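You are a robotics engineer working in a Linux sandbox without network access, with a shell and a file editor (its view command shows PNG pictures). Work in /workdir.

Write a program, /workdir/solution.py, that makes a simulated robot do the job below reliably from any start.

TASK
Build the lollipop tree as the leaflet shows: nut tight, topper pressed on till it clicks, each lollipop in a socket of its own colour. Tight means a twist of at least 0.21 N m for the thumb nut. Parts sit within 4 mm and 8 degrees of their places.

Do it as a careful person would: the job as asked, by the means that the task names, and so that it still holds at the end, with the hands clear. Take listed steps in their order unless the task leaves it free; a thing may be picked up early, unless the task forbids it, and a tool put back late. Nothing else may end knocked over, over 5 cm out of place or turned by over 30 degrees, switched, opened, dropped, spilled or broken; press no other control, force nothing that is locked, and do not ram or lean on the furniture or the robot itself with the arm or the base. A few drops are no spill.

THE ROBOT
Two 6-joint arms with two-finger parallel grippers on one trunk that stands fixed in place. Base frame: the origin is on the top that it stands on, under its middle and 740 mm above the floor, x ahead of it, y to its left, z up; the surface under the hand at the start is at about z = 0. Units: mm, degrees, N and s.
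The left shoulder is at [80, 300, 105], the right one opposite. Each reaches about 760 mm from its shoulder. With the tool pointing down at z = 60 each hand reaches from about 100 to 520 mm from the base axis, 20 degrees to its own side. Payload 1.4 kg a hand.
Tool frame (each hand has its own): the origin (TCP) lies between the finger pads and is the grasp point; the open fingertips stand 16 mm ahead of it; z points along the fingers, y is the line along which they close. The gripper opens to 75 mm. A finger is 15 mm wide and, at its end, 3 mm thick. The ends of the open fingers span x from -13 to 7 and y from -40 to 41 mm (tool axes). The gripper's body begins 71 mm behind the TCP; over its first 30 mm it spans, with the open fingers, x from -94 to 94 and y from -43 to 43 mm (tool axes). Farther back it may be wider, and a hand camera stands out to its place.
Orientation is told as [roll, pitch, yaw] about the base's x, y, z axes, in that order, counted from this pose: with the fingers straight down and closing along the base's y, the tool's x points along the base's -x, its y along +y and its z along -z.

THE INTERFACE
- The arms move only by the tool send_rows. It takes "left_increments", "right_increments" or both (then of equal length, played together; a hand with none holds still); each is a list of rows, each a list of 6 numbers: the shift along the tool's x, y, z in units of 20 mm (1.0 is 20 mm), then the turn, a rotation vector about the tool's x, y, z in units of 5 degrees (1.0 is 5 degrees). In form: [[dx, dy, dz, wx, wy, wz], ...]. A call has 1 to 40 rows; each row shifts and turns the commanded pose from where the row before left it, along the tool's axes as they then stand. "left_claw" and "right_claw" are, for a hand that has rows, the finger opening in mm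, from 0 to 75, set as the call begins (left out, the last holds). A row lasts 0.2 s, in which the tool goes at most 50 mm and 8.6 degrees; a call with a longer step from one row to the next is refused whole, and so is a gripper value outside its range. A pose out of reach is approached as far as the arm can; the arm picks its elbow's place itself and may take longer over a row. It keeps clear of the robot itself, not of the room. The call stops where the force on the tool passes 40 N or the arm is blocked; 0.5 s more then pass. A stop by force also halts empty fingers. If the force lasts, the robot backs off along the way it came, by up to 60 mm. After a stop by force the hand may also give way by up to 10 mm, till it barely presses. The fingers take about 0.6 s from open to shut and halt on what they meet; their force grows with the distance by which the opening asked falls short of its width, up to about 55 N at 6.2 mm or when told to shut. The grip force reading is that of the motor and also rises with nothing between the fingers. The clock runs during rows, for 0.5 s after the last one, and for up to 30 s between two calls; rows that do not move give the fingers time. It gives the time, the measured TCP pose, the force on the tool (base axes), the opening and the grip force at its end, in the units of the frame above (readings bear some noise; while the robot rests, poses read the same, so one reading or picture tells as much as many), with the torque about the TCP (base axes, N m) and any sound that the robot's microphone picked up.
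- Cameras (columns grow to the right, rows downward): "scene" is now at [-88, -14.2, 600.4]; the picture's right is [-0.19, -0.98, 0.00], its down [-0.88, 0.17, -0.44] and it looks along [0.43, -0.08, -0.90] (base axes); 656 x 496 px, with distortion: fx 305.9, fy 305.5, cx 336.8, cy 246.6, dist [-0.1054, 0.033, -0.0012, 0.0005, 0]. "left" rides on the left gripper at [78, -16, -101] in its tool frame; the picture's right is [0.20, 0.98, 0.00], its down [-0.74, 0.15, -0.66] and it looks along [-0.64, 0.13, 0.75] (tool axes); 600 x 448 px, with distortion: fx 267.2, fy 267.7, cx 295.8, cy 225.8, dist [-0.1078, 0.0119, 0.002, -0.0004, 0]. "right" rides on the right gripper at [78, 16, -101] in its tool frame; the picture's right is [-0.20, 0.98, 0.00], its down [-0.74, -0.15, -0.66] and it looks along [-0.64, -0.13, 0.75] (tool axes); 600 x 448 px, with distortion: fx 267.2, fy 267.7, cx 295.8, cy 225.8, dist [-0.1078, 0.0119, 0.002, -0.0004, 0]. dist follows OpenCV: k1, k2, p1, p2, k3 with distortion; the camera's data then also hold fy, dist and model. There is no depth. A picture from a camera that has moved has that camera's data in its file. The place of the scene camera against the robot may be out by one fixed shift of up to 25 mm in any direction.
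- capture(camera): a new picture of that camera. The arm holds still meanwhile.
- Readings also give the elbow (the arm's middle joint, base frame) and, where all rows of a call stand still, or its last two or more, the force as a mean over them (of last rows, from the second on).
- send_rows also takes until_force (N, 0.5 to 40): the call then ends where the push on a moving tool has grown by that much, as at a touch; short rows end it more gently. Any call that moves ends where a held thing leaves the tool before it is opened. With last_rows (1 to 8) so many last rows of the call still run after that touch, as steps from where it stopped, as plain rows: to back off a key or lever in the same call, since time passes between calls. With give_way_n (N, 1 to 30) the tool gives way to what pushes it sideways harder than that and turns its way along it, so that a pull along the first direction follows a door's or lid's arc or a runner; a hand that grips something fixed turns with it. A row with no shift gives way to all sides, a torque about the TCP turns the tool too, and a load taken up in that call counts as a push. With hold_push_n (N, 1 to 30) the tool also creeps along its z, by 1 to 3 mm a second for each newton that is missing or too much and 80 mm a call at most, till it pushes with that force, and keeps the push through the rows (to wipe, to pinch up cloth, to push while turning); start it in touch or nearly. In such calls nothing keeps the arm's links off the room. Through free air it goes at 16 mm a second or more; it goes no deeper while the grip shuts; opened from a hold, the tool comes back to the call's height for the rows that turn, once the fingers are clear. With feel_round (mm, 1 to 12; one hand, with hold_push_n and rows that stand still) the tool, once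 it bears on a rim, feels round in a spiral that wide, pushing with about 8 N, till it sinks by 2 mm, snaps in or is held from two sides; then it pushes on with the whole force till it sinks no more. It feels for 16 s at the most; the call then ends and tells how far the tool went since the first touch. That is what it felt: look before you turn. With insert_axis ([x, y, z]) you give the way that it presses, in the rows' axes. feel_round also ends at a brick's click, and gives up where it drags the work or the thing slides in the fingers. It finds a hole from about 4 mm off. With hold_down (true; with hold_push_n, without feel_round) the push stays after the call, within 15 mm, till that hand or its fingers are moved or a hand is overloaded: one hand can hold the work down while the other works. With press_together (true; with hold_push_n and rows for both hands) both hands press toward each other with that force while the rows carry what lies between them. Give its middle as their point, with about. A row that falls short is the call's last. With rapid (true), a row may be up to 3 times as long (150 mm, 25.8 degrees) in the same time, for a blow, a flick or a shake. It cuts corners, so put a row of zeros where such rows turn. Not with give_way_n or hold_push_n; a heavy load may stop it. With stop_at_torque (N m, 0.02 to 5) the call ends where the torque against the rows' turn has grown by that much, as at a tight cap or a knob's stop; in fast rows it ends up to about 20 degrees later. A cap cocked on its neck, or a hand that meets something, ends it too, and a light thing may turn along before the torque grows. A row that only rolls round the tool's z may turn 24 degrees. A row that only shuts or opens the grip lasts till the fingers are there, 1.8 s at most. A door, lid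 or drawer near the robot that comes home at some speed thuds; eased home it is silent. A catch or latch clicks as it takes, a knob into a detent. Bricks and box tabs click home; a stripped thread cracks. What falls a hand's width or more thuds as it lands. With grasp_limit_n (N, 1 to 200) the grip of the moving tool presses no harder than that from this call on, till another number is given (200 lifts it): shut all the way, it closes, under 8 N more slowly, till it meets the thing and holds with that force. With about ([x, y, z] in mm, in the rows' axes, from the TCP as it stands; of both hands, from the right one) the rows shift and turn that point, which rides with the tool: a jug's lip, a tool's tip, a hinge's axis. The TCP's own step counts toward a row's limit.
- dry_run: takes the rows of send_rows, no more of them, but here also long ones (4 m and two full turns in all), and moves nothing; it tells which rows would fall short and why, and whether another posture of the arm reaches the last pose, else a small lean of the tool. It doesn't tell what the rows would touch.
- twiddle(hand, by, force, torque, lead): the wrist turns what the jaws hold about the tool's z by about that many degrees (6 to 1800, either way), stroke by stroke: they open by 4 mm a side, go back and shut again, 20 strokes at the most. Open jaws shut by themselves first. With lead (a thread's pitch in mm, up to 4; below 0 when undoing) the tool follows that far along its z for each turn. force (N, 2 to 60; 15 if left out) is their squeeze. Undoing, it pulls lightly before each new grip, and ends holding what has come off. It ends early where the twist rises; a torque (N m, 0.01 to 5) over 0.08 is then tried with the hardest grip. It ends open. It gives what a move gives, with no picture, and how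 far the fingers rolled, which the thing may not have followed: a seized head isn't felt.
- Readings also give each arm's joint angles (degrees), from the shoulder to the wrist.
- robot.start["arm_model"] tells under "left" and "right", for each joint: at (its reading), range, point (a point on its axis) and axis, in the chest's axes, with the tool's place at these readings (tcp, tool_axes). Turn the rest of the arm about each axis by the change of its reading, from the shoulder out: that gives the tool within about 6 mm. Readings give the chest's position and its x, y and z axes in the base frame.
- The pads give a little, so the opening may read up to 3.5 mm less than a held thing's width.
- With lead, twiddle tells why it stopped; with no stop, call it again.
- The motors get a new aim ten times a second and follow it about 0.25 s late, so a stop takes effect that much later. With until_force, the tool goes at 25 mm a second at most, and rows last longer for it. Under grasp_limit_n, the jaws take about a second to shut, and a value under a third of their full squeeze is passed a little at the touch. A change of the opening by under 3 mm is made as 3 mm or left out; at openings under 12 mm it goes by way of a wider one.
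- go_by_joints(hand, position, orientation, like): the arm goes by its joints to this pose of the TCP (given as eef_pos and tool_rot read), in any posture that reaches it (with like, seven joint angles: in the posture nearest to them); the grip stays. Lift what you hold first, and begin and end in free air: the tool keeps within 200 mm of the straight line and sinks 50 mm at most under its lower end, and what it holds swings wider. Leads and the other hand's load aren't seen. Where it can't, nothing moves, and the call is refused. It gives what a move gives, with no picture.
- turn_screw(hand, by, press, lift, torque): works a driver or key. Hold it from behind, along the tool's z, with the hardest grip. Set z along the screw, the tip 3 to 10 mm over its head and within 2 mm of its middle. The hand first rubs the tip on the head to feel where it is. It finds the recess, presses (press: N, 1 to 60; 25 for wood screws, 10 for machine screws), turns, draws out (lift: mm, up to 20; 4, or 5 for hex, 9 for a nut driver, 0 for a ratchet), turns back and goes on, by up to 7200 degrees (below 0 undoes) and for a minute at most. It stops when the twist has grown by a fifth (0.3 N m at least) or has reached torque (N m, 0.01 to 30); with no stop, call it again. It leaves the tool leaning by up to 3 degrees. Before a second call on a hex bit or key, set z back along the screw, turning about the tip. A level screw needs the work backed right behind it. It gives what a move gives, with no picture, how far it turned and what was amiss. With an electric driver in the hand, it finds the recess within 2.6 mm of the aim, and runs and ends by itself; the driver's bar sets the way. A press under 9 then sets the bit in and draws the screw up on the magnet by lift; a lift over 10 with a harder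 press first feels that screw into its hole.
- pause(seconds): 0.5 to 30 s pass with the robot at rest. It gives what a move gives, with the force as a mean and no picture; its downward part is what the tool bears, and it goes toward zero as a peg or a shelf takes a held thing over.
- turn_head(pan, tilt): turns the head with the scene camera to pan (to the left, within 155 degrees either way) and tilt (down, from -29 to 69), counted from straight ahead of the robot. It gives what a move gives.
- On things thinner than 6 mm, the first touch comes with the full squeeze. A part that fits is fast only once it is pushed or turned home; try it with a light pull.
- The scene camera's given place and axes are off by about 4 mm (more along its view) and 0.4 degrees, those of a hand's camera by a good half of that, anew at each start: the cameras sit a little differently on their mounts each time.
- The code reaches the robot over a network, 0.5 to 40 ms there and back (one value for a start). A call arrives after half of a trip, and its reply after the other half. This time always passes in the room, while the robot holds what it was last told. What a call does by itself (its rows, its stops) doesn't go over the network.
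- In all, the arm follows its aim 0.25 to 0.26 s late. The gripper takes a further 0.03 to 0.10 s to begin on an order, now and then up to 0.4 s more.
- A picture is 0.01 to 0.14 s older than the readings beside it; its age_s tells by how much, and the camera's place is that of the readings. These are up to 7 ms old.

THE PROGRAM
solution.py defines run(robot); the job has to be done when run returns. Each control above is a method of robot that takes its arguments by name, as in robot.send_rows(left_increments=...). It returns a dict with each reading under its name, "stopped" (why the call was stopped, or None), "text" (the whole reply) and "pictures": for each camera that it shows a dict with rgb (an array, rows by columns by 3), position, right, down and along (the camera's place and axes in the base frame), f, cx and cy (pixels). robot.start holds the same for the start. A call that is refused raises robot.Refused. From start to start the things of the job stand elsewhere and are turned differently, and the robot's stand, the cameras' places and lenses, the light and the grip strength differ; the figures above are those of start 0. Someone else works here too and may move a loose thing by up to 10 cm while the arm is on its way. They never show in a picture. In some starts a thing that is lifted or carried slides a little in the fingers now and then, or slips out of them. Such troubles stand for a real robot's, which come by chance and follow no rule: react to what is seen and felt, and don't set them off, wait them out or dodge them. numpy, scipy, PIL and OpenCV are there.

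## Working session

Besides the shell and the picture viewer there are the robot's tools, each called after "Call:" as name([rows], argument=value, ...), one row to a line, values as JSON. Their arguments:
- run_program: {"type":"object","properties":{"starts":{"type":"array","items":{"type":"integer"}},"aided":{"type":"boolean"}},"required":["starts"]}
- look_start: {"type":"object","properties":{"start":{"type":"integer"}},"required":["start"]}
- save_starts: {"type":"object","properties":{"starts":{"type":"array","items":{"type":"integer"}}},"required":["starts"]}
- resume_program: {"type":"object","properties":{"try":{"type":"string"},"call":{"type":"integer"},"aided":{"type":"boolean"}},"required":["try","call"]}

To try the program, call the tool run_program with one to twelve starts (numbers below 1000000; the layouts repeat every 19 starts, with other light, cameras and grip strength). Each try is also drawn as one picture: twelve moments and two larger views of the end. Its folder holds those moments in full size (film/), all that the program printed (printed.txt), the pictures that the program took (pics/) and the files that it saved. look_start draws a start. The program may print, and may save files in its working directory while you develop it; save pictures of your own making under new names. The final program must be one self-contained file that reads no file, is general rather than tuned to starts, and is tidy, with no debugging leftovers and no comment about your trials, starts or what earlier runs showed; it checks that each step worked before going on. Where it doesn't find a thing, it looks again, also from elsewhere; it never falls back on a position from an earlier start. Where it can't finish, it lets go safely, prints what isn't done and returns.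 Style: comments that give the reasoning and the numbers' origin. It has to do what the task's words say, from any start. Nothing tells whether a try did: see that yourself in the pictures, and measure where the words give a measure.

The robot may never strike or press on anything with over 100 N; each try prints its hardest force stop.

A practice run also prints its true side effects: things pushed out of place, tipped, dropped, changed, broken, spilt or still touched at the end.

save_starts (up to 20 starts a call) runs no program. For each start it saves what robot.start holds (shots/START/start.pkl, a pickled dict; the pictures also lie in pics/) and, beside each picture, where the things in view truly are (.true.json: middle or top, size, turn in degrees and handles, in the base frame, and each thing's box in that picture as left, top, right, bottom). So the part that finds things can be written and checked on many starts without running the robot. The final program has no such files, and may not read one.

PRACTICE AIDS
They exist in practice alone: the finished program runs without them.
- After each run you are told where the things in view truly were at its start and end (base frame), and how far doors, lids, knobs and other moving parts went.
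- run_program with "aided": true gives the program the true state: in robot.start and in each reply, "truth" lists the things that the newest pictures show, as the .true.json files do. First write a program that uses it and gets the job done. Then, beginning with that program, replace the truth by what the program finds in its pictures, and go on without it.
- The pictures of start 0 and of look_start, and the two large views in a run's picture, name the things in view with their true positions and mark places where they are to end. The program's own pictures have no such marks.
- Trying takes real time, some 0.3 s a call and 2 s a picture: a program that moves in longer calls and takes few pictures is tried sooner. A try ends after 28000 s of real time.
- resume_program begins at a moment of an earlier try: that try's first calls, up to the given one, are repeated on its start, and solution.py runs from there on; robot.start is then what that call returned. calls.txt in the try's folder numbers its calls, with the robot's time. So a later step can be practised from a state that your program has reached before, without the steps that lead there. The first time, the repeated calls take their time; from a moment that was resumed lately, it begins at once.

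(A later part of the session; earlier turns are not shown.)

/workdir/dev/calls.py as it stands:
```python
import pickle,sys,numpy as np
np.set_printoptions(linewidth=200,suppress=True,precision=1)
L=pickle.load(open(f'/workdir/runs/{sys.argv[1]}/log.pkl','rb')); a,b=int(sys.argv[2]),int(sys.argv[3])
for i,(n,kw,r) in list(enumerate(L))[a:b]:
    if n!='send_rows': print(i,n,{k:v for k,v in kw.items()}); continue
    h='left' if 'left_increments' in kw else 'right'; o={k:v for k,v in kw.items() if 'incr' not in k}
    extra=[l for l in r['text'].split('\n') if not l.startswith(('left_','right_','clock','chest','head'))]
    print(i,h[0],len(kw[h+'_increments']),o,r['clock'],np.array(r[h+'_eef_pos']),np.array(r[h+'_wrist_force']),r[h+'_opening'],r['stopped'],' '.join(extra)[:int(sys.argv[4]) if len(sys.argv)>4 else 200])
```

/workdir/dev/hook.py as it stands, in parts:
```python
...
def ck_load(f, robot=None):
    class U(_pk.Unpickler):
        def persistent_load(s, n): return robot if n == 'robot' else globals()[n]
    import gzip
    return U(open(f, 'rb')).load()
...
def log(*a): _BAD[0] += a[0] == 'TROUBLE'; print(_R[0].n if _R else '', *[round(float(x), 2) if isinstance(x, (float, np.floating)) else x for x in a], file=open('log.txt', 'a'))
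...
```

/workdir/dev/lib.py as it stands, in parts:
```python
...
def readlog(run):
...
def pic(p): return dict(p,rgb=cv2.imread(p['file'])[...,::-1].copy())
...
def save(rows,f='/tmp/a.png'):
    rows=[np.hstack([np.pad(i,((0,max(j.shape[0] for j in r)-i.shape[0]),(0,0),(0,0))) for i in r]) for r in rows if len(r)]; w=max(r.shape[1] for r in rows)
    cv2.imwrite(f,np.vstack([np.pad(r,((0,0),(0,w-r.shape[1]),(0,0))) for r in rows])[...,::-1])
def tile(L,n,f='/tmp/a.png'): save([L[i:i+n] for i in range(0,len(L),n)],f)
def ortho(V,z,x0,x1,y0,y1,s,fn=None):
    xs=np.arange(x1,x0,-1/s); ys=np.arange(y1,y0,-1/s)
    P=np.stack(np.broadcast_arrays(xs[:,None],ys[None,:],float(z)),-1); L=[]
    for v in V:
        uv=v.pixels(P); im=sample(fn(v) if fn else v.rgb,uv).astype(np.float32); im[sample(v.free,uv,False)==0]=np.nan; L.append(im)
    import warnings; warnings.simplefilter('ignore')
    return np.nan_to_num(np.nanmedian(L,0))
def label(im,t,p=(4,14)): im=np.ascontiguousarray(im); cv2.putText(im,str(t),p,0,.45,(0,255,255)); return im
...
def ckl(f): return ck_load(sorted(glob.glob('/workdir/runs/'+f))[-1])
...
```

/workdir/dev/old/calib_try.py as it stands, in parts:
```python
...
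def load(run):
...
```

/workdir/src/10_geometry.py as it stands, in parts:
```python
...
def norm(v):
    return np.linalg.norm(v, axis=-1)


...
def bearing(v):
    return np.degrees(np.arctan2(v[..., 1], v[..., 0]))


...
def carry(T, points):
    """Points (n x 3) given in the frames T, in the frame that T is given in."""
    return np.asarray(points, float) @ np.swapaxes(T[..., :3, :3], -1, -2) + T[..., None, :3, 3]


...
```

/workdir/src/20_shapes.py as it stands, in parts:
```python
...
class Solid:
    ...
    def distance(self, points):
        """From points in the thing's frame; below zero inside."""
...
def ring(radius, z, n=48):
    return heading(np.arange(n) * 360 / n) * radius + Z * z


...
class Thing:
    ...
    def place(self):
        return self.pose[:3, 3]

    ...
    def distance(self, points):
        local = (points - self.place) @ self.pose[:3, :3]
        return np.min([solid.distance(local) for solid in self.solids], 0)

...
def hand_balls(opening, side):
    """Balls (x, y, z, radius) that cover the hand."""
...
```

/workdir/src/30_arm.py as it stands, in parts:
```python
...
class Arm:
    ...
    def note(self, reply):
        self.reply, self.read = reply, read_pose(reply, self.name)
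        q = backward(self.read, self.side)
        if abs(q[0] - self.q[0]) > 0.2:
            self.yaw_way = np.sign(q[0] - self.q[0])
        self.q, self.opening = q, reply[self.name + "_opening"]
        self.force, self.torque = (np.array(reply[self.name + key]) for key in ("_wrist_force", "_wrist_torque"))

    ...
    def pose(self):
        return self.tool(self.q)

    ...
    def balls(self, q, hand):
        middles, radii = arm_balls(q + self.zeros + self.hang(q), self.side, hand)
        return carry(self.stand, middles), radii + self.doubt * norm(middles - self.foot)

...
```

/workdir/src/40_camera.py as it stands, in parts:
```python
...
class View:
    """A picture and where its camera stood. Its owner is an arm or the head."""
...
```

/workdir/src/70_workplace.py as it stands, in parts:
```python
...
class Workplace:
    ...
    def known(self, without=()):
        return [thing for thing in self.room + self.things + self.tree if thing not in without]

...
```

View /tmp/a.png

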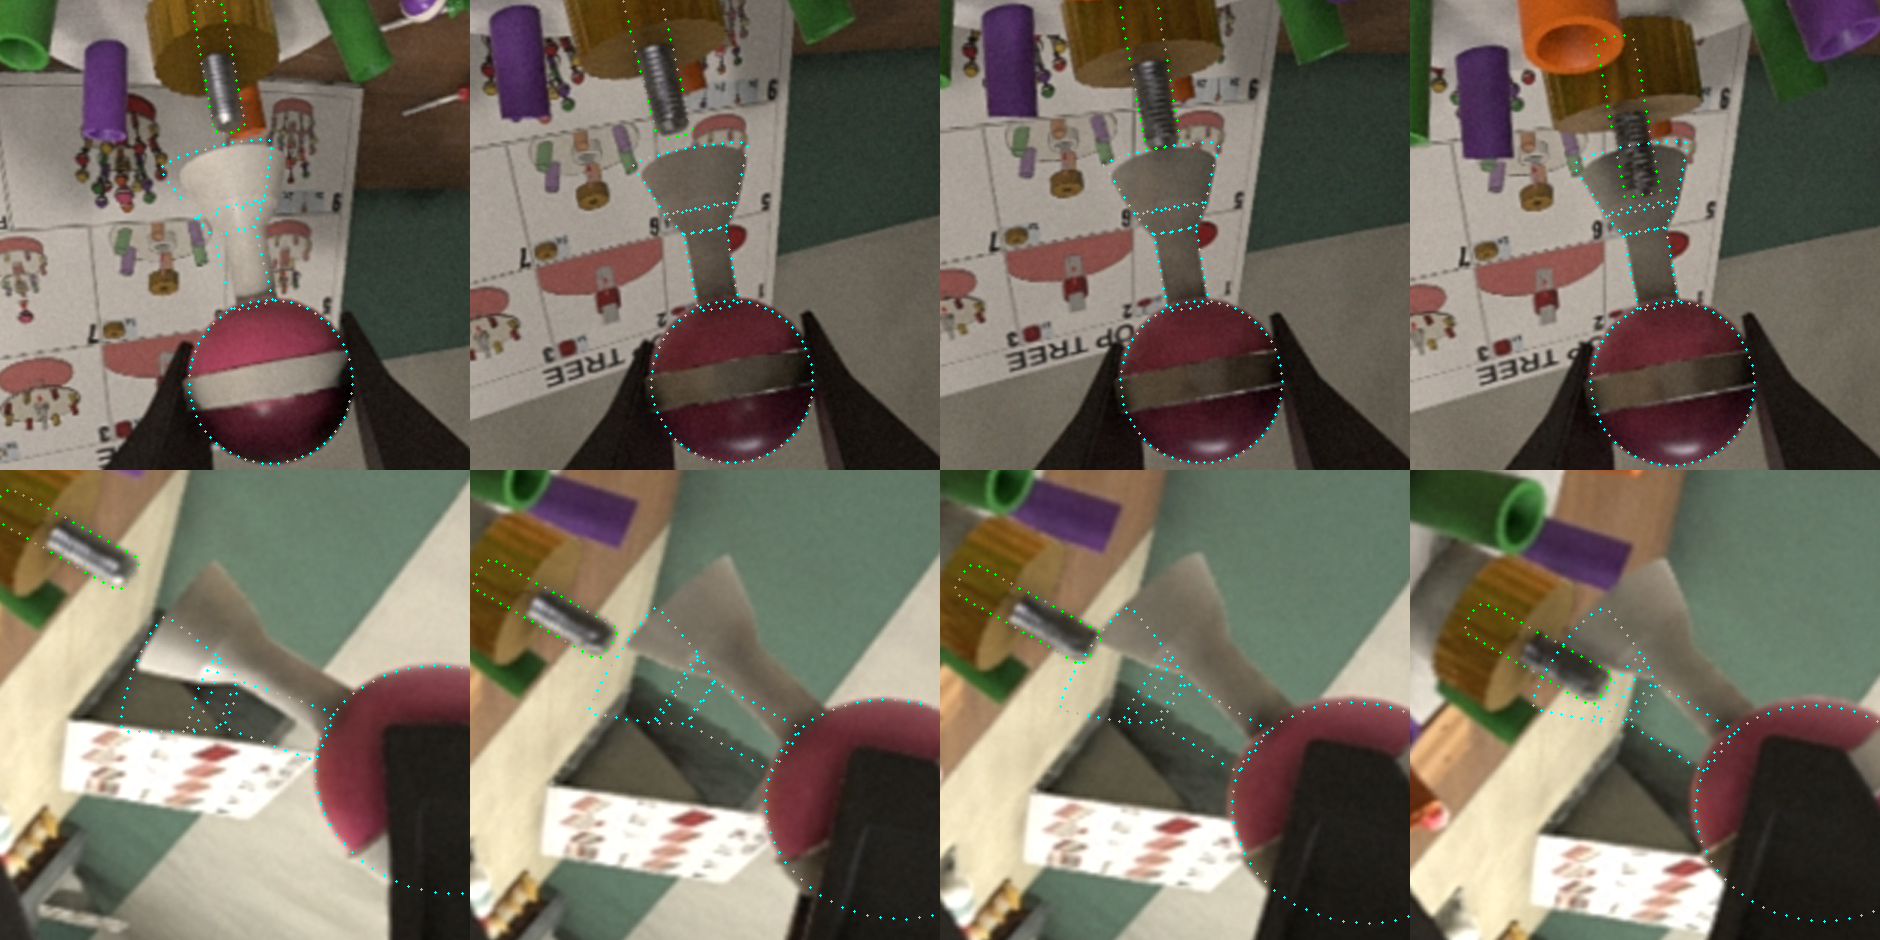

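```bash
cd /workdir; grep -l "left the tool" runs/*/calls.txt | head -30; for r in runs/*/log.txt; do grep -H "slipped" $r | cut -c1-160; done; python dev/calls.py 030_start7 618 630 60| cut -c1-150;  python dev/calls.py 030_start7 1018 1029 60| cut -c1-150; python dev/calls.py 030_start10 74 80 60| cut -c1-150; python dev/calls.py 030_start4 780 790 60| cut -c1-150; grep -n "held" runs/030_start*/log.txt | awk -F'[][]' '{split($4,a," "); split($2,b," "); if (a[2]>6||a[2]<-6||a[1]>6||a[1]<-6||a[3]>6||a[3]<-6||b[1]>3.5||b[1]<-3.5||b[3]>3.5||b[3]<-3.5) print}' | cut -c1-130
```

```text
runs/030_start1/log.txt:185 TROUBLE the nut slipped out of the fingers ['fit', 'slip_on', 'bring', 'reach', 'travel', 'go', 'sweep', 'play']
runs/030_start10/log.txt:79 TROUBLE the short sleeve slipped out of the fingers ['fit', 'slip_on', 'bring', 'reach', 'travel', 'go', 'sweep', 'play']
runs/030_start4/log.txt:788 TROUBLE the yellow lollipop slipped out of the fingers ['fit', 'plant', 'fetch', 'pick', 'back_out', 'line', 'play']
runs/030_start5/log.txt:301 TROUBLE the large tier slipped out of the fingers ['recover', 'free_hands', 'lay_down', 'reach', 'travel', 'go', 'sweep', 'play']
runs/030_start7/log.txt:629 TROUBLE the yellow lollipop slipped out of the fingers ['fit', 'plant', 'bring', 'reach', 'travel', 'go', 'sweep', 'play']
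runs/030_start7/log.txt:1028 TROUBLE the green lollipop slipped out of the fingers ['fit', 'plant', 'fetch', 'shift_aside', 'lay_down', 'reach', 'travel', 'go',
618 capture {'camera': 'left'}
619 capture {'camera': 'right'}
620 r 2 {'right_claw': 51.2} 1107.0 [237.  121.6 176.4] [-1.  -0.7 -0.9] 51.6 None right joints allow a turn about the tool's z of: [100.0, -14
621 l 17 {} 1111.2 [316.8 300.1 405.1] [ 0.6  1.4 -2. ] 35.0 None left joints allow a turn about the tool's z of: [120.0, -120
622 r 26 {} 1116.9 [173.3 -29.4  89.5] [-0.6 -1.8 -0.7] 51.6 None right joints allow a turn about the tool's z of: [40.0, -200
623 capture {'camera': 'right'}
624 r 6 {} 1118.7 [173.7 -29.7  36.3] [-1.3 -1.   0.9] 51.6 None right joints allow a turn about the tool's z of: [40.0, -200
625 r 4 {} 1120.0 [174.  -29.9  26.4] [-0.5  0.5  0.7] 51.6 None right joints allow a turn about the tool's z of: [40.0, -200
626 r 2 {'right_claw': 0.0} 1121.2 [174.1 -29.8  26.3] [-0.2 -0.3  1.6] 25.4 None right joints allow a turn about the tool's z of: [40.0, -200
627 r 9 {} 1123.5 [174.1 -32.   85.7] [-1.3 -0.7 -0.2] 25.4 None right joints allow a turn about the tool's z of: [40.0, -200
628 capture {'camera': 'right'}
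629 r 40 {} 1128.6 [172.6  76.  252.9] [-1.  -1.4 -1.7] 0.0 stopped in row 23 (right hand): the held thing left the tool; the commanded pose is now th
1018 l 26 {} 1798.6 [464.9  -8.   85.1] [ 1.7 -2.3  0.4] 50.9 None left joints allow a turn about the tool's z of: [0.0, -60.0]
1019 capture {'camera': 'left'}
1020 l 6 {} 1800.4 [464.6  -9.3  31.1] [0.1 0.7 0.9] 50.9 None left joints allow a turn about the tool's z of: [0.0, -100.0
1021 l 5 {} 1801.9 [461.6 -12.   19.5] [0.  0.7 1. ] 50.9 None left joints allow a turn about the tool's z of: [0.0, -230.0
1022 l 2 {} 1802.8 [460.8 -11.1  17.4] [-0.5  0.8  0. ] 50.9 None left joints allow a turn about the tool's z of: [0.0, -230.0
1023 l 2 {} 1803.8 [462.  -11.7  16.7] [ 0.2 -1.   0.1] 50.9 None left joints allow a turn about the tool's z of: [0.0, -230.0
1024 l 2 {} 1804.7 [461.4 -10.3  17.6] [ 1.3 -1.9 -0.1] 50.9 None left joints allow a turn about the tool's z of: [0.0, -230.0
1025 l 2 {'left_claw': 0.0} 1805.8 [460.9 -10.5  19.9] [ 0.6  0.1 -0.1] 25.7 None left joints allow a turn about the tool's z of: [0.0, -230.0
1026 l 9 {} 1808.1 [461.1  -8.5  80.2] [ 0.2  0.3 -0.8] 25.7 None left joints allow a turn about the tool's z of: [0.0, -50.0]
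1027 capture {'camera': 'left'}
1028 l 40 {} 1812.2 [495.5  92.6 162.5] [-0.3 -0.3 -0.6] 0.0 stopped in row 15 (left hand): the held thing left the tool; the commanded pose is now th
74 l 6 {} 167.3 [454.8 445.   38.2] [0.2 0.  1. ] 54.1 None left joints allow a turn about the tool's z of: [190.0, -40.
75 l 4 {} 168.7 [454.6 445.3  28.9] [0.2 0.  0.6] 54.1 None left joints allow a turn about the tool's z of: [190.0, -40.
76 l 2 {'left_claw': 0.0} 169.8 [455.  445.1  28. ] [0.4 1.6 1.6] 27.5 None left joints allow a turn about the tool's z of: [190.0, -40.
77 l 9 {} 172.1 [455.6 445.4  85.3] [ 0.1  0.3 -0.4] 27.5 None left joints allow a turn about the tool's z of: [50.0, -40.0
78 capture {'camera': 'left'}
79 l 40 {} 177.9 [321.4 229.3 266.6] [-0.4  0.2  0.3] 0.0 stopped in row 27 (left hand): the held thing left the tool; the commanded pose is now the m
780 r 4 {} 1403.5 [ 216.  -469.3   78.3] [ 0.  -0.3  0.5] 51.5 None right joints allow a turn about the tool's z of: [240.0, -10
781 capture {'camera': 'right'}
782 r 6 {} 1405.4 [ 214.9 -481.3   40.8] [-1.8  2.7  7.2] 51.5 None right joints allow a turn about the tool's z of: [250.0, -10
783 r 7 {} 1407.3 [ 213.5 -480.3   39. ] [-1.6  2.5 11.3] 51.5 None right joints allow a turn about the tool's z of: [250.0, 0.0
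784 r 7 {} 1409.3 [ 211.7 -479.7   36.5] [-2.4  1.5 16.2] 51.5 None right joints allow a turn about the tool's z of: [250.0, 0.0
785 r 6 {} 1411.0 [ 210.8 -479.2   35.3] [-3.3  3.1 20.3] 51.5 None right joints allow a turn about the tool's z of: [240.0, 0.0
786 r 6 {} 1412.8 [ 209.9 -475.5   31.3] [-3.2  4.8 23.5] 51.5 None right joints allow a turn about the tool's z of: [100.0, 0.0
787 r 2 {'right_claw': 0.0} 1413.9 [ 220.7 -473.8   28.7] [ 1.   0.3 22.2] 21.8 None right joints allow a turn about the tool's z of: [100.0, 0.0
788 r 8 {} 1415.6 [ 196.5 -456.5   22. ] [-0.9 -0.1 -0.1] 0.0 stopped in row 4 (right hand): the held thing left the tool; the commanded pose is now t
789 r 21 {} 1420.3 [ 317.8 -307.2  404.8] [-1.3  0.2 -2.1] 0.0 None right joints allow a turn about the tool's z of: [120.0, -12
runs/030_start1/log.txt:76:260 held 0.43 [-4.2 -1.4  2.3] [-0.9 -1.7 -0.5] 30.7
runs/030_start1/log.txt:116:344 held 0.79 [-3.4 -0.2  1.6] [ 1.  -8.3  1.2] 30.7
runs/030_start1/log.txt:131:383 held 0.42 [-4.2 -1.6  2. ] [ 0.1 -4.4 -0.5] 31.7
runs/030_start1/log.txt:137:393 held 0.68 [-2.4  0.2  2.5] [  1.8 -11.    1.6] 31.7
runs/030_start2/log.txt:230:548 held 0.74 [-3.   2.8  4. ] [-0.2  1.   0.2] 25.5
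runs/030_start2/log.txt:675:1282 held 0.24 [-0.4  1.1  0.5] [13.8 20.  30.9] 24.5
runs/030_start2/log.txt:707:1340 held 0.78 [-3.1  0.9  7.9] [ 0.1 -2.   0.3] 25.5
runs/030_start3/log.txt:225:552 held 0.56 [5.2 0.1 0.4] [ -7.8  -5.1 -16.2] 37.7
runs/030_start3/log.txt:288:662 held 0.89 [-0.7  0.8  0.2] [-0.9 17.   1.5] 25.5
runs/030_start3/log.txt:379:838 held 0.65 [-2.5  0.4  3.8] [ 0.  -0.   0.1] 25.8
runs/030_start3/log.txt:446:970 held 0.69 [-3.6  0.4  6.1] [ 0.1 -0.1  0.8] 25.5
runs/030_start3/log.txt:482:1058 held 0.48 [-1.5  0.1  1.3] [-19.8  20.1 -24.5] 24.9
runs/030_start3/log.txt:620:1323 held 0.58 [ 2.6  1.8 -3.7] [ 0.  -0.1 -0.1] 25.5
runs/030_start4/log.txt:389:829 held 0.56 [ 2.   2.  -2.3] [-0.3  6.6  0.3] 25.2
runs/030_start4/log.txt:393:835 held 0.62 [1.7 0.1 0.7] [-1.9  8.   2.6] 25.2
runs/030_start4/log.txt:397:841 held 0.6 [-0.5  1.1  1. ] [-0.3  9.1 -0.7] 25.2
runs/030_start4/log.txt:403:849 held 0.48 [-0.4 -0.5 -1.1] [-1.4 21.   0. ] 25.2
runs/030_start4/log.txt:435:911 held 0.81 [-5.7  0.6  8.2] [0.2 0.1 1. ] 25.5
runs/030_start4/log.txt:467:966 held 0.71 [ 3.2 -0.5  4.1] [-0.5 24.7  4.8] 25.5
runs/030_start4/log.txt:643:1245 held 0.83 [-3.6  1.   7.2] [ 0.5 -1.5  1.1] 25.5
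runs/030_start6/log.txt:203:498 held 0.82 [-2.1  0.7  4.5] [-0.2  0.8  0.3] 25.1
runs/030_start6/log.txt:221:519 held 0.95 [ 0.1  0.4 -1.5] [ 0.2  8.3 -1. ] 25.5
runs/030_start6/log.txt:250:574 held 0.44 [-3.2 -2.6  6.1] [-0.2 -1.6 -1.4] 25.5
runs/030_start6/log.txt:409:843 held 0.85 [ 0.   0.6 -3.2] [-2.9 29.7 -7.2] 25.3
runs/030_start6/log.txt:460:924 held 0.69 [-0.9 -1.3  4.9] [0.8 8.1 2.4] 25.5
runs/030_start7/log.txt:164:430 held 0.44 [-2.2  0.2  6. ] [0.  1.3 2.3] 37.9
runs/030_start7/log.txt:205:516 held 0.86 [ 1.2 -0.3 -4. ] [ 0.  -0.4 -0.1] 25.4
runs/030_start7/log.txt:409:798 held 0.66 [-2.3 -0.4  3.6] [ 0.4  7.2 -0.4] 25.4
runs/030_start7/log.txt:432:836 held 0.67 [-0.   0.8 -0.8] [-12.9  26.9  -9.2] 24.0
runs/030_start7/log.txt:463:898 held 0.71 [1.7 1.8 4.1] [-0.1  0.4 -0.6] 25.7
runs/030_start7/log.txt:545:1027 held 0.95 [-0.9  0.6  3.1] [ 0.2 10.3 -0.6] 25.7
runs/030_start8/log.txt:235:559 held 0.57 [ 0.6  1.4 -0.8] [11.3 23.9 24.7] 24.4
runs/030_start8/log.txt:241:588 held 0.83 [-5.3 -0.8  5.3] [0.5 6.3 1.7] 25.1
runs/030_start8/log.txt:274:647 held 0.9 [-5.1  0.2 -4.9] [-16.1 -18.6  -1.2] 24.4
runs/030_start9/log.txt:66:224 held 0.56 [-4.4  0.2  2.1] [-1.  -3.5 -0.7] 31.5
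runs/030_start9/log.txt:94:288 held 0.73 [-2.2  0.5  0.2] [-1.6 -8.1 -1.9] 31.5
runs/030_start9/log.txt:216:566 held 0.66 [ 0.2 -0.9  1.4] [ 1.3 15.2 -1.1] 37.6
```

```bash
cd /workdir; cat > /tmp/t.py <<'E'
import re,glob,pickle,numpy as np
np.set_printoptions(linewidth=200,suppress=True,precision=1)
for k in range(1,11):
    L=pickle.load(open(f'/workdir/runs/030_start{k}/log.pkl','rb')); lines=open(f'/workdir/runs/030_start{k}/log.txt').read().split('\n'); n=0
    for j,l in enumerate(lines):
        if ' shut ' in l:
            n+=1
            v=[np.array(s.split(),float) for s in re.findall(r'\[(.*?)\]',l)]; i=int(l.split()[0]); nx=lines[j+1]
            h=[np.array(s.split(),float) for s in re.findall(r'\[(.*?)\]',nx)] if ' held ' in nx else [np.zeros(3),np.zeros(3)]
            if np.linalg.norm(v[0][:3])>3 or np.linalg.norm(v[1])>6 or np.linalg.norm(h[0])>3.5 or np.linalg.norm(h[1])>6:
                a='left' if 'left_increments' in L[i][1] else 'right'; r=L[i][2]
                print(k,i,' '.join(lines[j-1].split()[2:5]),'|',a[0],np.array(r[a+'_eef_pos']),np.array(r[a+'_tool_rot']).round(),l.split()[2],v[0][:3],v[1],'held',h[0],h[1])
    print(k,n,'picks')
E
python /tmp/t.py
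```

```text
1 182 nut 0.92 [-0.4 | r [ 122.4 -198.7   23.9] [ 3. 14.  6.] 29.8 [-0.6  6.5 -1.7] [-3.4  2.   9.3] held [-1.9  0.3  0.8] [-0.4 -0.4  0.1]
1 9 picks
2 204 nut 0.88 [-0.1 | l [434.8 -61.1  29. ] [   2.   12. -156.] 31.5 [-0.5  0.1 -0.8] [ 3.6 -4.8  0.3] held [-1.9  0.1  1.9] [-0.2 -0.1 -0.3]
2 541 yellow lollipop 0.94 | l [110.2 452.1  22.5] [  0.  26. 116.] 25.5 [-0.7  0.2  0.5] [0.4 0.3 0.7] held [ 2.2 -1.1 -2.9] [-0.2 -0.9  0.3]
2 781 yellow lollipop 0.96 | r [ 306.7 -117.6   21.2] [ 2. 18.  1.] 25.5 [ 0.3 -0.   0.4] [-0.1 -0.3 -0.5] held [ 1.   1.7 -3.1] [ 0.  -0.6 -0. ]
2 841 red lollipop 0.82 | l [229.  595.7  26.7] [ 2. -0. 32.] 25.5 [ 0.3  0.7 -0.4] [-0.2  0.8 -0.4] held [-2.4  0.7  3.1] [ 0.  -0.4  0.2]
2 1280 orange lollipop 0.89 | r [ 433.8 -150.6   21.6] [-1. -1. 95.] 24.5 [ 0.2 -0.2 -0.1] [ 0.2 -1.1 -0.2] held [-0.4  1.1  0.5] [13.8 20.  30.9]
2 1338 purple lollipop 0.74 | l [521.2 442.4  22. ] [  1. -13.  11.] 25.5 [-0.7 -0.6  0.4] [-0.7 -0.4  0.9] held [-3.1  0.9  7.9] [ 0.1 -2.   0.3]
2 30 picks
3 550 topper 0.52 [-0.1 | r [ 365.5 -412.9   26.3] [  2. -17. -66.] 37.7 [ 0.2  0.4 -0.1] [0.4 0.5 0.5] held [5.2 0.1 0.4] [ -7.8  -5.1 -16.2]
3 660 red lollipop 0.96 | r [102.2 -35.3  29.9] [  6.  27. -43.] 25.5 [-0.4 -2.   0.7] [-0.6 -0.3  0.2] held [-0.7  0.8  0.2] [-0.9 17.   1.5]
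3 836 red lollipop 0.86 | l [449.8 386.5  20.2] [ 1.  2. 19.] 25.8 [-1.3 -0.6  0.3] [ 0.3 -0.4  0.4] held [-2.5  0.4  3.8] [ 0.  -0.   0.1]
3 968 red lollipop 0.82 | l [372.3 510.4  19.1] [0. 2. 7.] 25.5 [-0.3 -0.3  1.4] [-3.3 -1.5 -0.4] held [-3.6  0.4  6.1] [ 0.1 -0.1  0.8]
3 1056 orange lollipop 0.84 | r [ 333.9 -236.4   19.6] [-1. -4. 47.] 24.9 [0.6 0.1 0.5] [-1.   0.4  0.7] held [-1.5  0.1  1.3] [-19.8  20.1 -24.5]
3 31 picks
4 787 yellow lollipop 0.9 | r [ 220.7 -473.8   28.7] [-7. 30. 84.] 21.8 [  6.2 -14.3  -2.7] [ 1.   0.3 22.2] held [0. 0. 0.] [0. 0. 0.]
4 909 yellow lollipop 0.81 | l [287.3 334.5  21.1] [ 2.  0. 20.] 25.5 [-0.7 -0.2 -1.4] [-0.9 -0.2  0.7] held [-5.7  0.6  8.2] [0.2 0.1 1. ]
4 964 red lollipop 0.89 | r [ 478.2 -422.5   23. ] [  1. -17.  -5.] 25.5 [0.6 0.2 0.4] [-0.5 -0.4 -0.3] held [ 3.2 -0.5  4.1] [-0.5 24.7  4.8]
4 1210 green lollipop 0.89 | r [ 380.7 -298.1   20.3] [11.  9.  6.] 25.2 [-0.5  0.   0.1] [-0.3  0.2  0.6] held [-2.3 -0.6  2.8] [-0.1 -0.   0.2]
4 1243 purple lollipop 0.73 | l [507.7  99.   19.5] [  1. -16.   5.] 25.5 [-0.6 -0.7  2. ] [ 1.  -0.1  0.2] held [-3.6  1.   7.2] [ 0.5 -1.5  1.1]
4 28 picks
5 4 picks
6 491 yellow lollipop 0.96 | l [473.6  51.9  25.3] [   3.   22. -123.] 25.1 [ 1.3  0.4 -2.9] [-0.8  1.   0.8] held [ 2.1 -0.7 -2.5] [ 0.4 -0.4 -0.6]
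6 517 red lollipop 0.91 | l [ 74.2 543.4  24. ] [ 1. 12. 70.] 25.5 [-0.  -0.3  1. ] [-1.1 -0.4  0.1] held [ 0.1  0.4 -1.5] [ 0.2  8.3 -1. ]
6 572 red lollipop 0.87 | r [439.2 -62.   27. ] [  3.  -2. -19.] 25.5 [ 0.3 -0.  -3.3] [-0.7 -0.8  0.1] held [-3.2 -2.6  6.1] [-0.2 -1.6 -1.4]
6 685 yellow lollipop 0.94 | l [462.6 490.9  22.4] [-2. -2. 63.] 25.1 [0.5 1.  2.7] [0.  0.1 0.6] held [ 3.   0.5 -3.4] [ 0.2 -0.9  0.6]
6 841 red lollipop 0.9 | l [518.  463.5  28.5] [ -3.  15. 114.] 25.3 [-0.3  0.4 -1.1] [-0.7  0.5 -0.2] held [ 0.   0.6 -3.2] [-2.9 29.7 -7.2]
6 922 yellow lollipop 0.82 | r [ 564.1 -149.1   27. ] [  3. -33.   0.] 25.5 [-0.7  0.   0. ] [ 1.  -0.6  0.6] held [-0.9 -1.3  4.9] [0.8 8.1 2.4]
6 24 picks
7 428 topper 0.53 [-1.3 | l [444.   67.8  23.8] [ -2. -13.   4.] 37.9 [-0.  -0.2  1.6] [ 0.3 -0.4  0.4] held [-2.2  0.2  6. ] [0.  1.3 2.3]
7 514 yellow lollipop 0.92 | l [472.4 346.   17. ] [ -2.  21. -93.] 25.4 [-1.1 -1.3 -0.6] [-0.5  0.4  0.1] held [ 1.2 -0.3 -4. ] [ 0.  -0.4 -0.1]
7 834 red lollipop 0.91 | r [ 572.  -157.4   27.8] [   0.   18. -106.] 24.0 [ 0.3  0.5 -2.3] [-0.1 -1.1 -0.2] held [-0.   0.8 -0.8] [-12.9  26.9  -9.2]
7 896 yellow lollipop 0.89 | l [321.6 641.3  23.9] [ -0. -16.  51.] 25.7 [-1.1  0.1 -0.2] [ 1.   2.1 -0.2] held [1.7 1.8 4.1] [-0.1  0.4 -0.6]
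7 1025 green lollipop 0.93 | l [460.9 -10.5  19.9] [  -0.   22. -157.] 25.7 [-0.4 -0.9 -0.7] [ 0.6  0.1 -0.1] held [-0.9  0.6  3.1] [ 0.2 10.3 -0.6]
7 21 picks
8 557 yellow lollipop 0.86 | r [ 497.2 -413.1   17.9] [  2.  -1. 100.] 24.4 [ 0.4 -0.7  2. ] [-0.3 -0.1  1.3] held [ 0.6  1.4 -0.8] [11.3 23.9 24.7]
8 586 yellow lollipop 0.76 | r [ 521.1 -434.3   22.5] [ -1. -11. -59.] 25.1 [-0.9 -0.9 -2.3] [ 5.9 -1.8  0.1] held [-5.3 -0.8  5.3] [0.5 6.3 1.7]
8 645 yellow lollipop 0.58 | r [452.3  -4.8  21.3] [ -2.  25. -68.] 24.4 [-0.6  0.5  0.3] [1.4 0.4 0.7] held [-5.1  0.2 -4.9] [-16.1 -18.6  -1.2]
8 12 picks
9 8 picks
10 251 short sleeve 0.51 | l [483.5 198.5  31.1] [ -3.  27. 110.] 21.4 [ 1.8 -3.2 -0.8] [1.9 0.6 0. ] held [0. 0. 0.] [0. 0. 0.]
10 10 picks
```

```bash
cd /workdir; sed -n 366,384p runs/030_start4/log.txt | cut -c1-150; cat > /tmp/t.py <<'E'
exec(open('/workdir/dev/lib.py').read())
ims=[]
for k,calls in ((4,(767,771,781)),(3,(1029,1040,1050)),(1,(176,)),(7,(1041,))):
    L=readlog(f'030_start{k}')
    for i in calls:
        while not L[i][2].get('pictures'): i+=1
        c=list(L[i][2]['pictures'])[0]; p=pic(L[i][2]['pictures'][c]); im=p['rgb']
        ims.append(label(cv2.resize(im,None,fx=.8,fy=.8,interpolation=cv2.INTER_CUBIC),(k,i,c)))
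tile(ims,4)
for k,f in ((4,'ck_75*_lollipop.pkl'),(4,'ck_60_survey.pkl')):
    try: w=ckl(f'030_start{k}/{f}'); print([(t.name,t.place.round(),round(bearing(t.pose[:3,0]))) for t in w.things if t.kind=='rack'])
    except Exception as e: print(e)
L=readlog('030_start4')
for i in range(0,810):
    for t in L[i][2].get('truth') or []:
        if 'rack' in t['name'] and (i<8 or i>760): print(i,t)
E
python /tmp/t.py | cut -c1-200 | head -20
```

```text
759  view 0.86 0.96 [-0.2 -0.4  0.4]
759  view 0.86 0.79 [ 0.7 -0.3  2.4]
759 sits red lollipop 86 0.49 [ 2.5  3.  -1.  -0.  -0.  -0. ]
759 ck_759_lollipop.pkl clock 1353 real 2563
763 seen yellow lollipop 0.83 [-0.6  0.7  0. ]
768 shut 25.5 55.1 [-0.  -0.2 -0.1 -0.1  0.1  0. ] [ 0.8  0.1 -0.7]
770 held 0.69 [-0.6  0.2  0.6] [0.1 0.2 0.4] 25.5
777 laid [ 210.2 -469.    13.1]
781 seen yellow lollipop 0.9 [-6.9 -0.4  0. ]
787 shut 21.8 53.9 [  6.2 -14.3  -2.7   2.9   1.2  -0.5] [ 1.   0.3 22.2]
788 TROUBLE the yellow lollipop slipped out of the fingers ['fit', 'plant', 'fetch', 'pick', 'back_out', 'line', 'play']
798 tree 0.67 [ 0.6  0.1 -0.7  0.1 -0.3 -0.1]
798 tier 0.65 [-0.  -0.  -0.6  0.1 -0.2 -0. ]
798 tier 0.76 [-0.2 -0.  -0.8  0.3 -0.1  0.1]
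807 seen yellow lollipop 0.0 [-5.5 -1.5 -0.4]
807 lost ['144 mm rack', 'yellow lollipop']
816 seen yellow lollipop 0.81 [ 0.1  1.  -0. ]
822 shut 24.9 54.6 [ 0.5 -1.  -1.2  0.3 -0.  -0.1] [-1.   0.6 -0.3]
824 held 0.76 [-1.9 -0.4  2.1] [-0.  -0.2  0. ] 24.9
[('192 mm rack', array([330., 201.,   0.]), 0), ('144 mm rack', array([ 342., -520.,   -0.]), 0)]
[('192 mm rack', array([330., 201.,   0.]), 0), ('144 mm rack', array([ 342., -520.,   -0.]), 0)]
```

View /tmp/a.png

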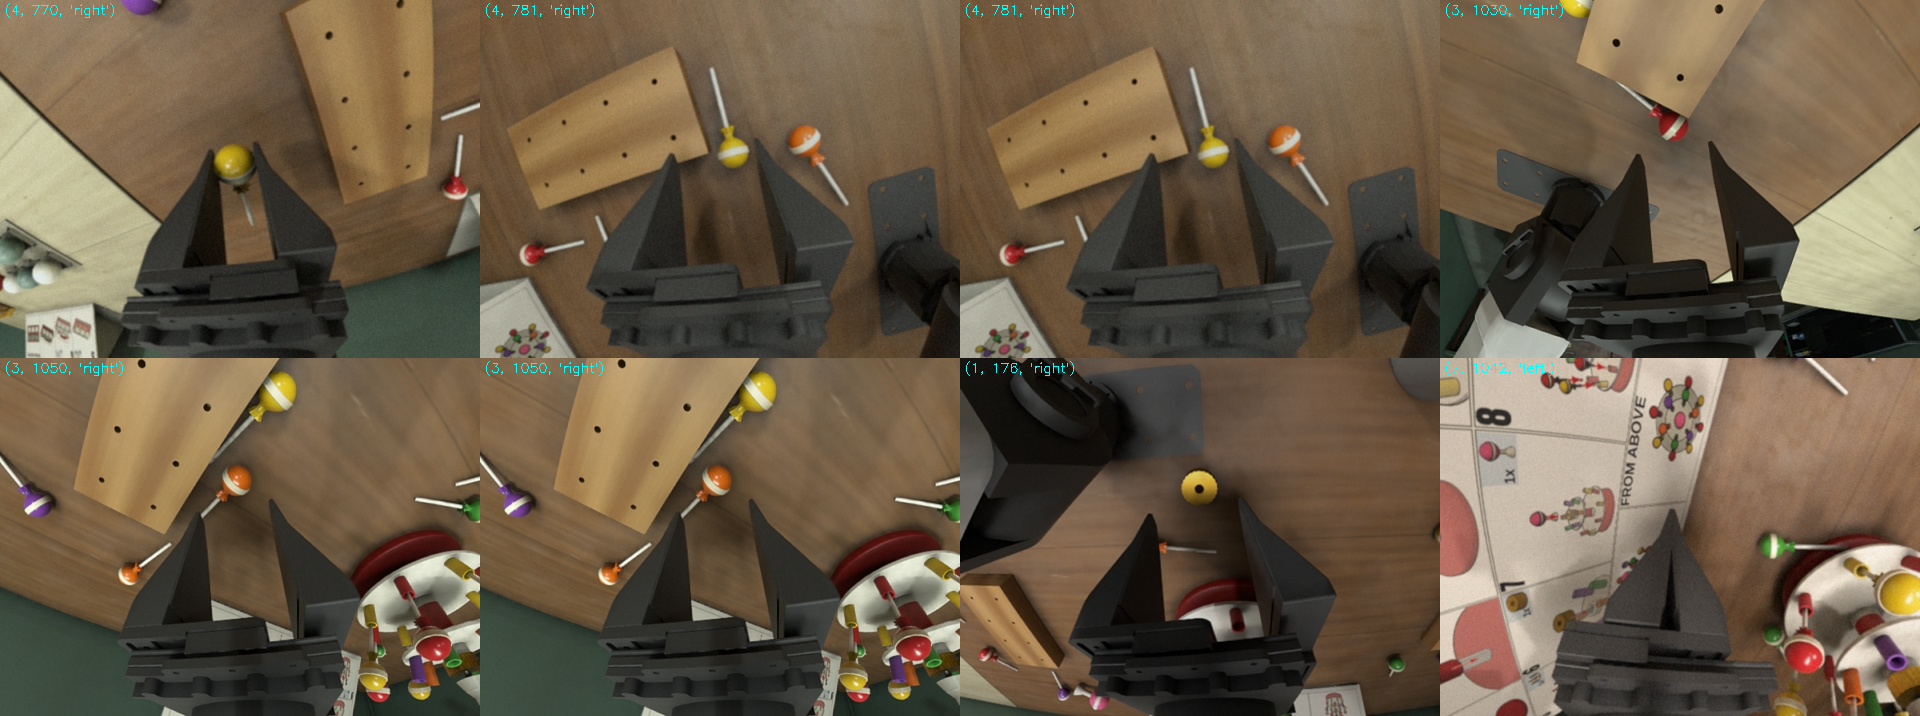

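```bash
cd /workdir; cat >> dev/lib.py <<'E'
def replay(run,w,a=1,b=None,L=None):
    """views (by call) of a run under w's calibration; leaves the arms as at call b"""
    L=L or readlog(run); V={}
    for i,(n,kw,r) in list(enumerate(L))[:b]:
        if n=='capture':
            c=kw['camera']
            if i>=a: V[i]=View(pic(r['pictures'][c]),w.head if c=='scene' else w.arms[c=='right'])
        elif n=='send_rows': w.arms['right_increments' in kw].note(r)
    return V
SURVEYS={**{k:f'030_start{k}' for k in range(1,11)},**{k:f'023_start{k}' for k in (0,12,13,14,15,16,17,18)}}
def surveyed(k):
    run=SURVEYS[k]; f=sorted(glob.glob(f'/workdir/runs/{run}/ck_*_survey.pkl'))[0]; w=ck_load(f)
    return w,list(replay(run,w,1,int(f.split('ck_')[1].split('_')[0])+1).values())
def draw(im,t,x1,y1,s,col=(0,255,255)):
    for so in t.solids:
        P=carry(t.pose,so.corners if so.corners is not None else ring(so.skin,0)+so.pose[:3,3]); P=np.c_[(y1-P[:,1])*s,(x1-P[:,0])*s]
        cv2.polylines(im,[cv2.convexHull(P.round().astype(np.int32))],True,col,1)
E
cat > /tmp/t.py <<'E'
exec(open('/workdir/dev/lib.py').read())
ims=[]
for k in sorted(SURVEYS):
    w,V=surveyed(k)
    im=np.ascontiguousarray(ortho(V,25,0,640,-720,720,.33).astype(np.uint8))
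    for t in w.things:
        if t.kind=='rack': draw(im,t,640,720,.33,(0,255,255) if '192' in t.name else (0,255,0))
    ims.append(label(im,k))
tile(ims,4)
E
time python /tmp/t.py
```

```text
real	0m17.095s
user	0m15.799s
sys	0m1.278s
```

View /tmp/a.png

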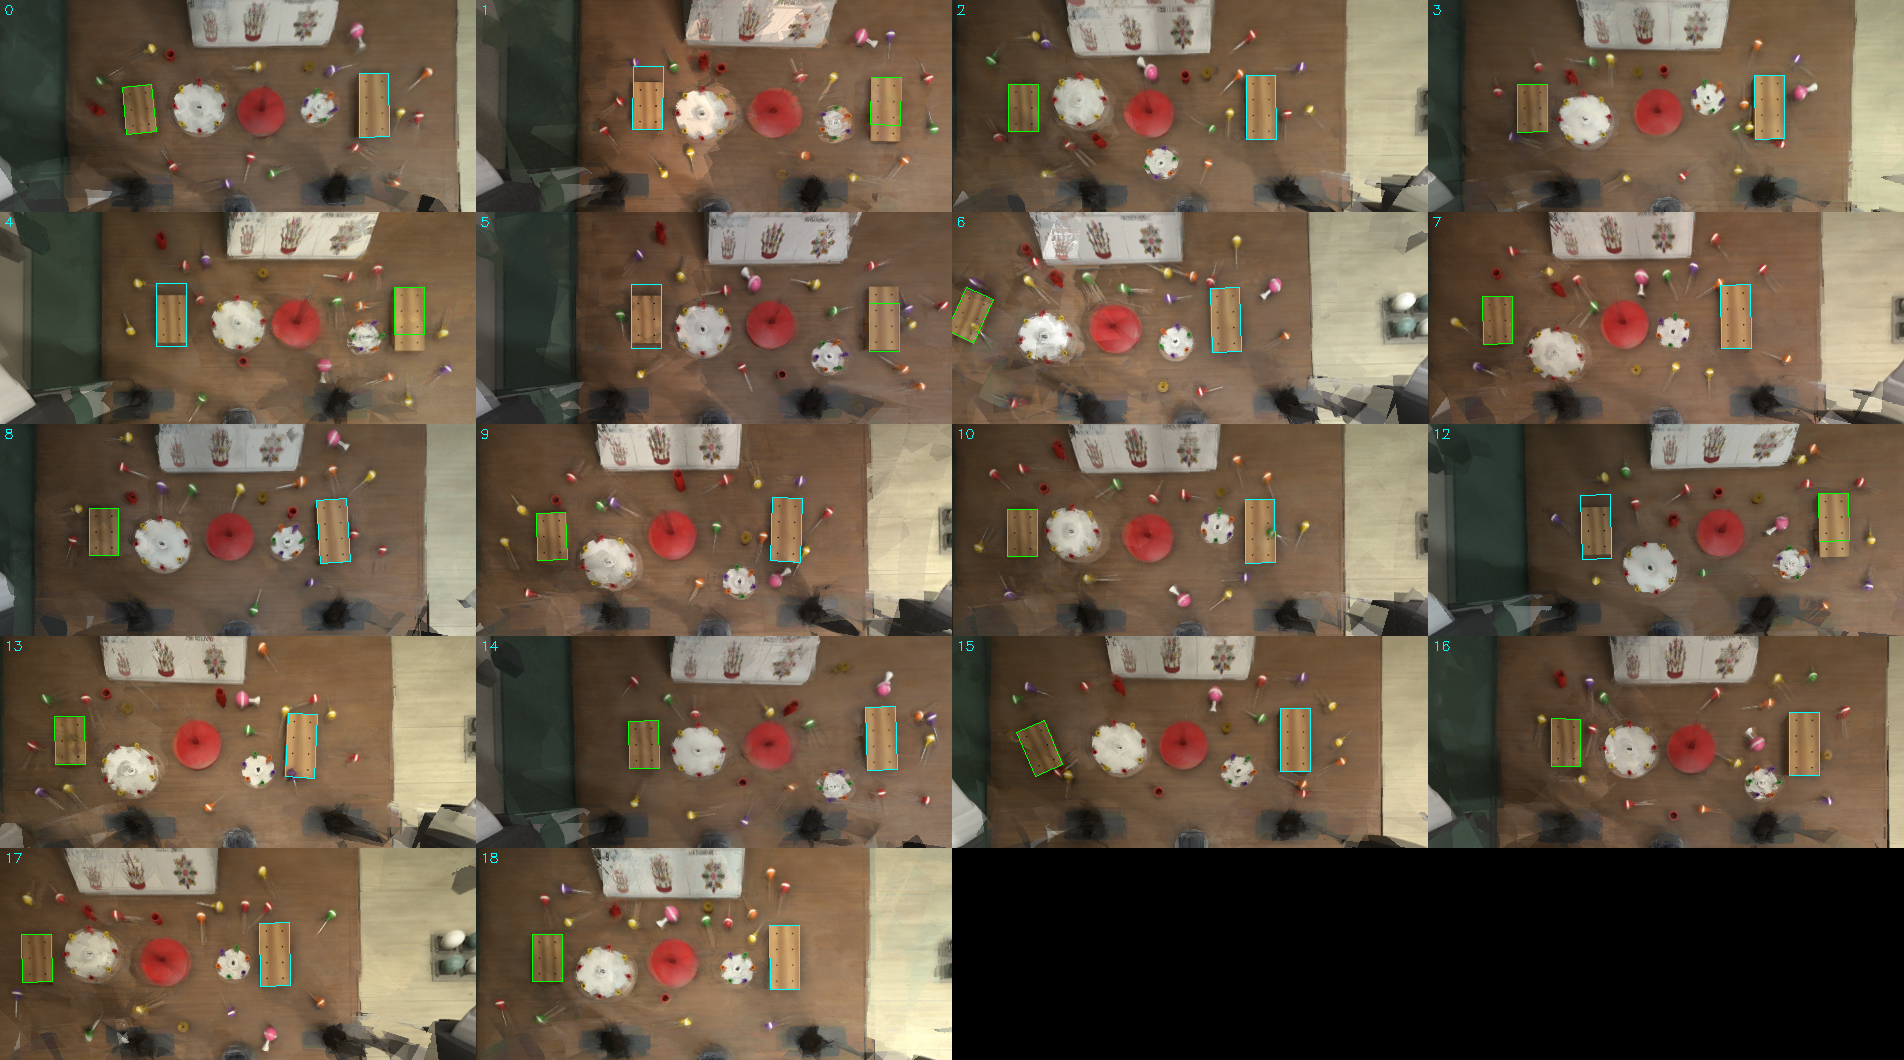

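```bash
cd /workdir; cat > /tmp/t.py <<'E'
exec(open('/workdir/dev/lib.py').read())
L=readlog('030_start1'); w=ckl('030_start1/ck_173*'); a=w.arms[1]
for i in range(175,184):
    r=L[i][2]
    if 'right_eef_pos' in r:
        a.note(r); m,rad=a.balls(a.q,hand_balls(a.opening,-1))
        G=[(t.name,round((t.distance(m)-rad).min(),1),(t.distance(m)-rad).argmin()) for t in w.known() if (t.distance(m)-rad).min()<12]
        print(i,r['right_joint angles'],r['right_wrist_force'],r['right_wrist_torque'],a.pose[:3,3],(m[:,2]-rad).min().round(1),G)
print(a.foot,a.zeros)
L=readlog('030_start3')
for i in range(893,902): print(i,L[i][0],L[i][2].get('left_joint angles'),L[i][2].get('right_joint angles'),[k for k in L[i][1]])
p=pic(readlog('030_start1')[176][2]['pictures']['right']); save([[cv2.resize(p['rgb'],None,fx=2,fy=2)]])
E
python /tmp/t.py
```

```text
175 [34.7, -17.0, 0.0, 131.7, 76.6, 83.5, 28.9] [0.0, -0.2, -0.3] [-0.04, 0.01, 0.03] [ 117.96 -209.53   81.56] 65.5 []
177 [34.6, -12.6, 0.0, 141.7, 62.3, 83.6, 29.4] [-1.7, -0.1, 0.7] [-0.01, 0.0, 0.02] [ 118.19 -209.9    26.98] 10.8 [('trunk', np.float64(8.2), np.int64(15)), ('nut', np.float64(11.4), np.int64(13)), ('large tier', np.float64(10.2), np.int64(74))]
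178 [34.9, -11.8, 0.0, 142.3, 61.0, 83.2, 29.5] [0.3, -0.5, 4.2] [0.14, -0.41, -0.06] [ 117.66 -208.63   21.96] 5.9 [('trunk', np.float64(8.6), np.int64(15)), ('large tier', np.float64(6.3), np.int64(74))]
179 [34.6, -12.3, 0.0, 143.0, 59.9, 83.1, 29.4] [-2.5, -1.3, 7.2] [0.23, -0.83, -0.12] [ 118.64 -207.84   19.98] 3.8 [('trunk', np.float64(10.1), np.int64(15)), ('large tier', np.float64(5.7), np.int64(74))]
180 [35.0, -12.1, 0.0, 143.0, 59.9, 83.1, 29.8] [-1.2, -2.3, 10.4] [0.41, -1.19, -0.11] [ 117.58 -207.84   19.57] 3.5 [('trunk', np.float64(9.3), np.int64(15)), ('large tier', np.float64(5.7), np.int64(74))]
181 [34.9, -12.1, 0.0, 143.0, 59.9, 83.1, 29.7] [-1.5, -1.5, 10.8] [0.31, -1.21, -0.19] [ 117.45 -207.91   19.47] 3.4 [('trunk', np.float64(9.1), np.int64(15)), ('large tier', np.float64(5.6), np.int64(74))]
182 [35.2, -11.4, 0.0, 142.6, 59.6, 81.0, 28.5] [-3.4, 2.0, 9.3] [0.15, -1.39, 0.24] [ 116.33 -202.02   20.28] 3.7 [('trunk', np.float64(5.5), np.int64(15)), ('nut', np.float64(-7.3), np.int64(12)), ('large tier', np.float64(5.2), np.int64(73))]
183 [34.9, -15.4, 0.0, 133.7, 75.3, 82.5, 29.2] [-0.7, -0.4, -0.9] [-0.01, 0.0, -0.02] [ 111.78 -209.75   72.09] 56.0 []
[  50.06 -299.76    0.  ] [-0.47  0.37 -0.2  -0.66  0.83 -2.12]
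893 send_rows [-0.4, -25.7, 0.0, 76.5, 64.0, 89.5, 0.3] [40.9, -31.4, 0.0, 148.7, 58.6, 89.1, 35.5] ['right_increments']
894 send_rows [-0.4, -25.7, 0.0, 76.5, 64.0, 89.5, 0.3] [41.0, -30.4, 0.0, 149.9, 56.9, 88.9, 35.5] ['right_increments']
895 send_rows [-0.4, -25.7, 0.0, 76.5, 64.0, 89.5, 0.3] [41.0, -30.8, 0.0, 150.2, 56.7, 88.7, 35.9] ['right_increments']
896 send_rows [-0.4, -25.7, 0.0, 76.5, 64.0, 89.5, 0.3] [40.9, -31.0, 0.0, 150.2, 56.8, 88.5, 35.7] ['right_increments', 'right_claw']
897 send_rows [-0.4, -25.7, 0.0, 76.5, 64.0, 89.5, 0.3] [40.5, -33.4, 0.0, 137.0, 72.8, 88.5, 35.1] ['right_increments']
898 capture None None ['camera']
899 send_rows [-0.4, -25.7, 0.0, 76.5, 64.0, 89.5, 0.3] [46.7, -29.0, 0.0, 134.3, 71.3, 88.4, 3.2] ['right_increments']
900 send_rows [-0.4, -25.8, 0.0, 76.5, 64.0, 89.5, 0.3] [72.6, 21.4, 0.0, 87.0, 67.0, 88.0, -7.9] ['right_increments']
901 send_rows [-0.4, -25.8, 0.0, 76.5, 64.0, 89.5, 0.3] [72.9, 23.9, 0.0, 96.2, 55.0, 88.0, -7.5] ['right_increments']
```

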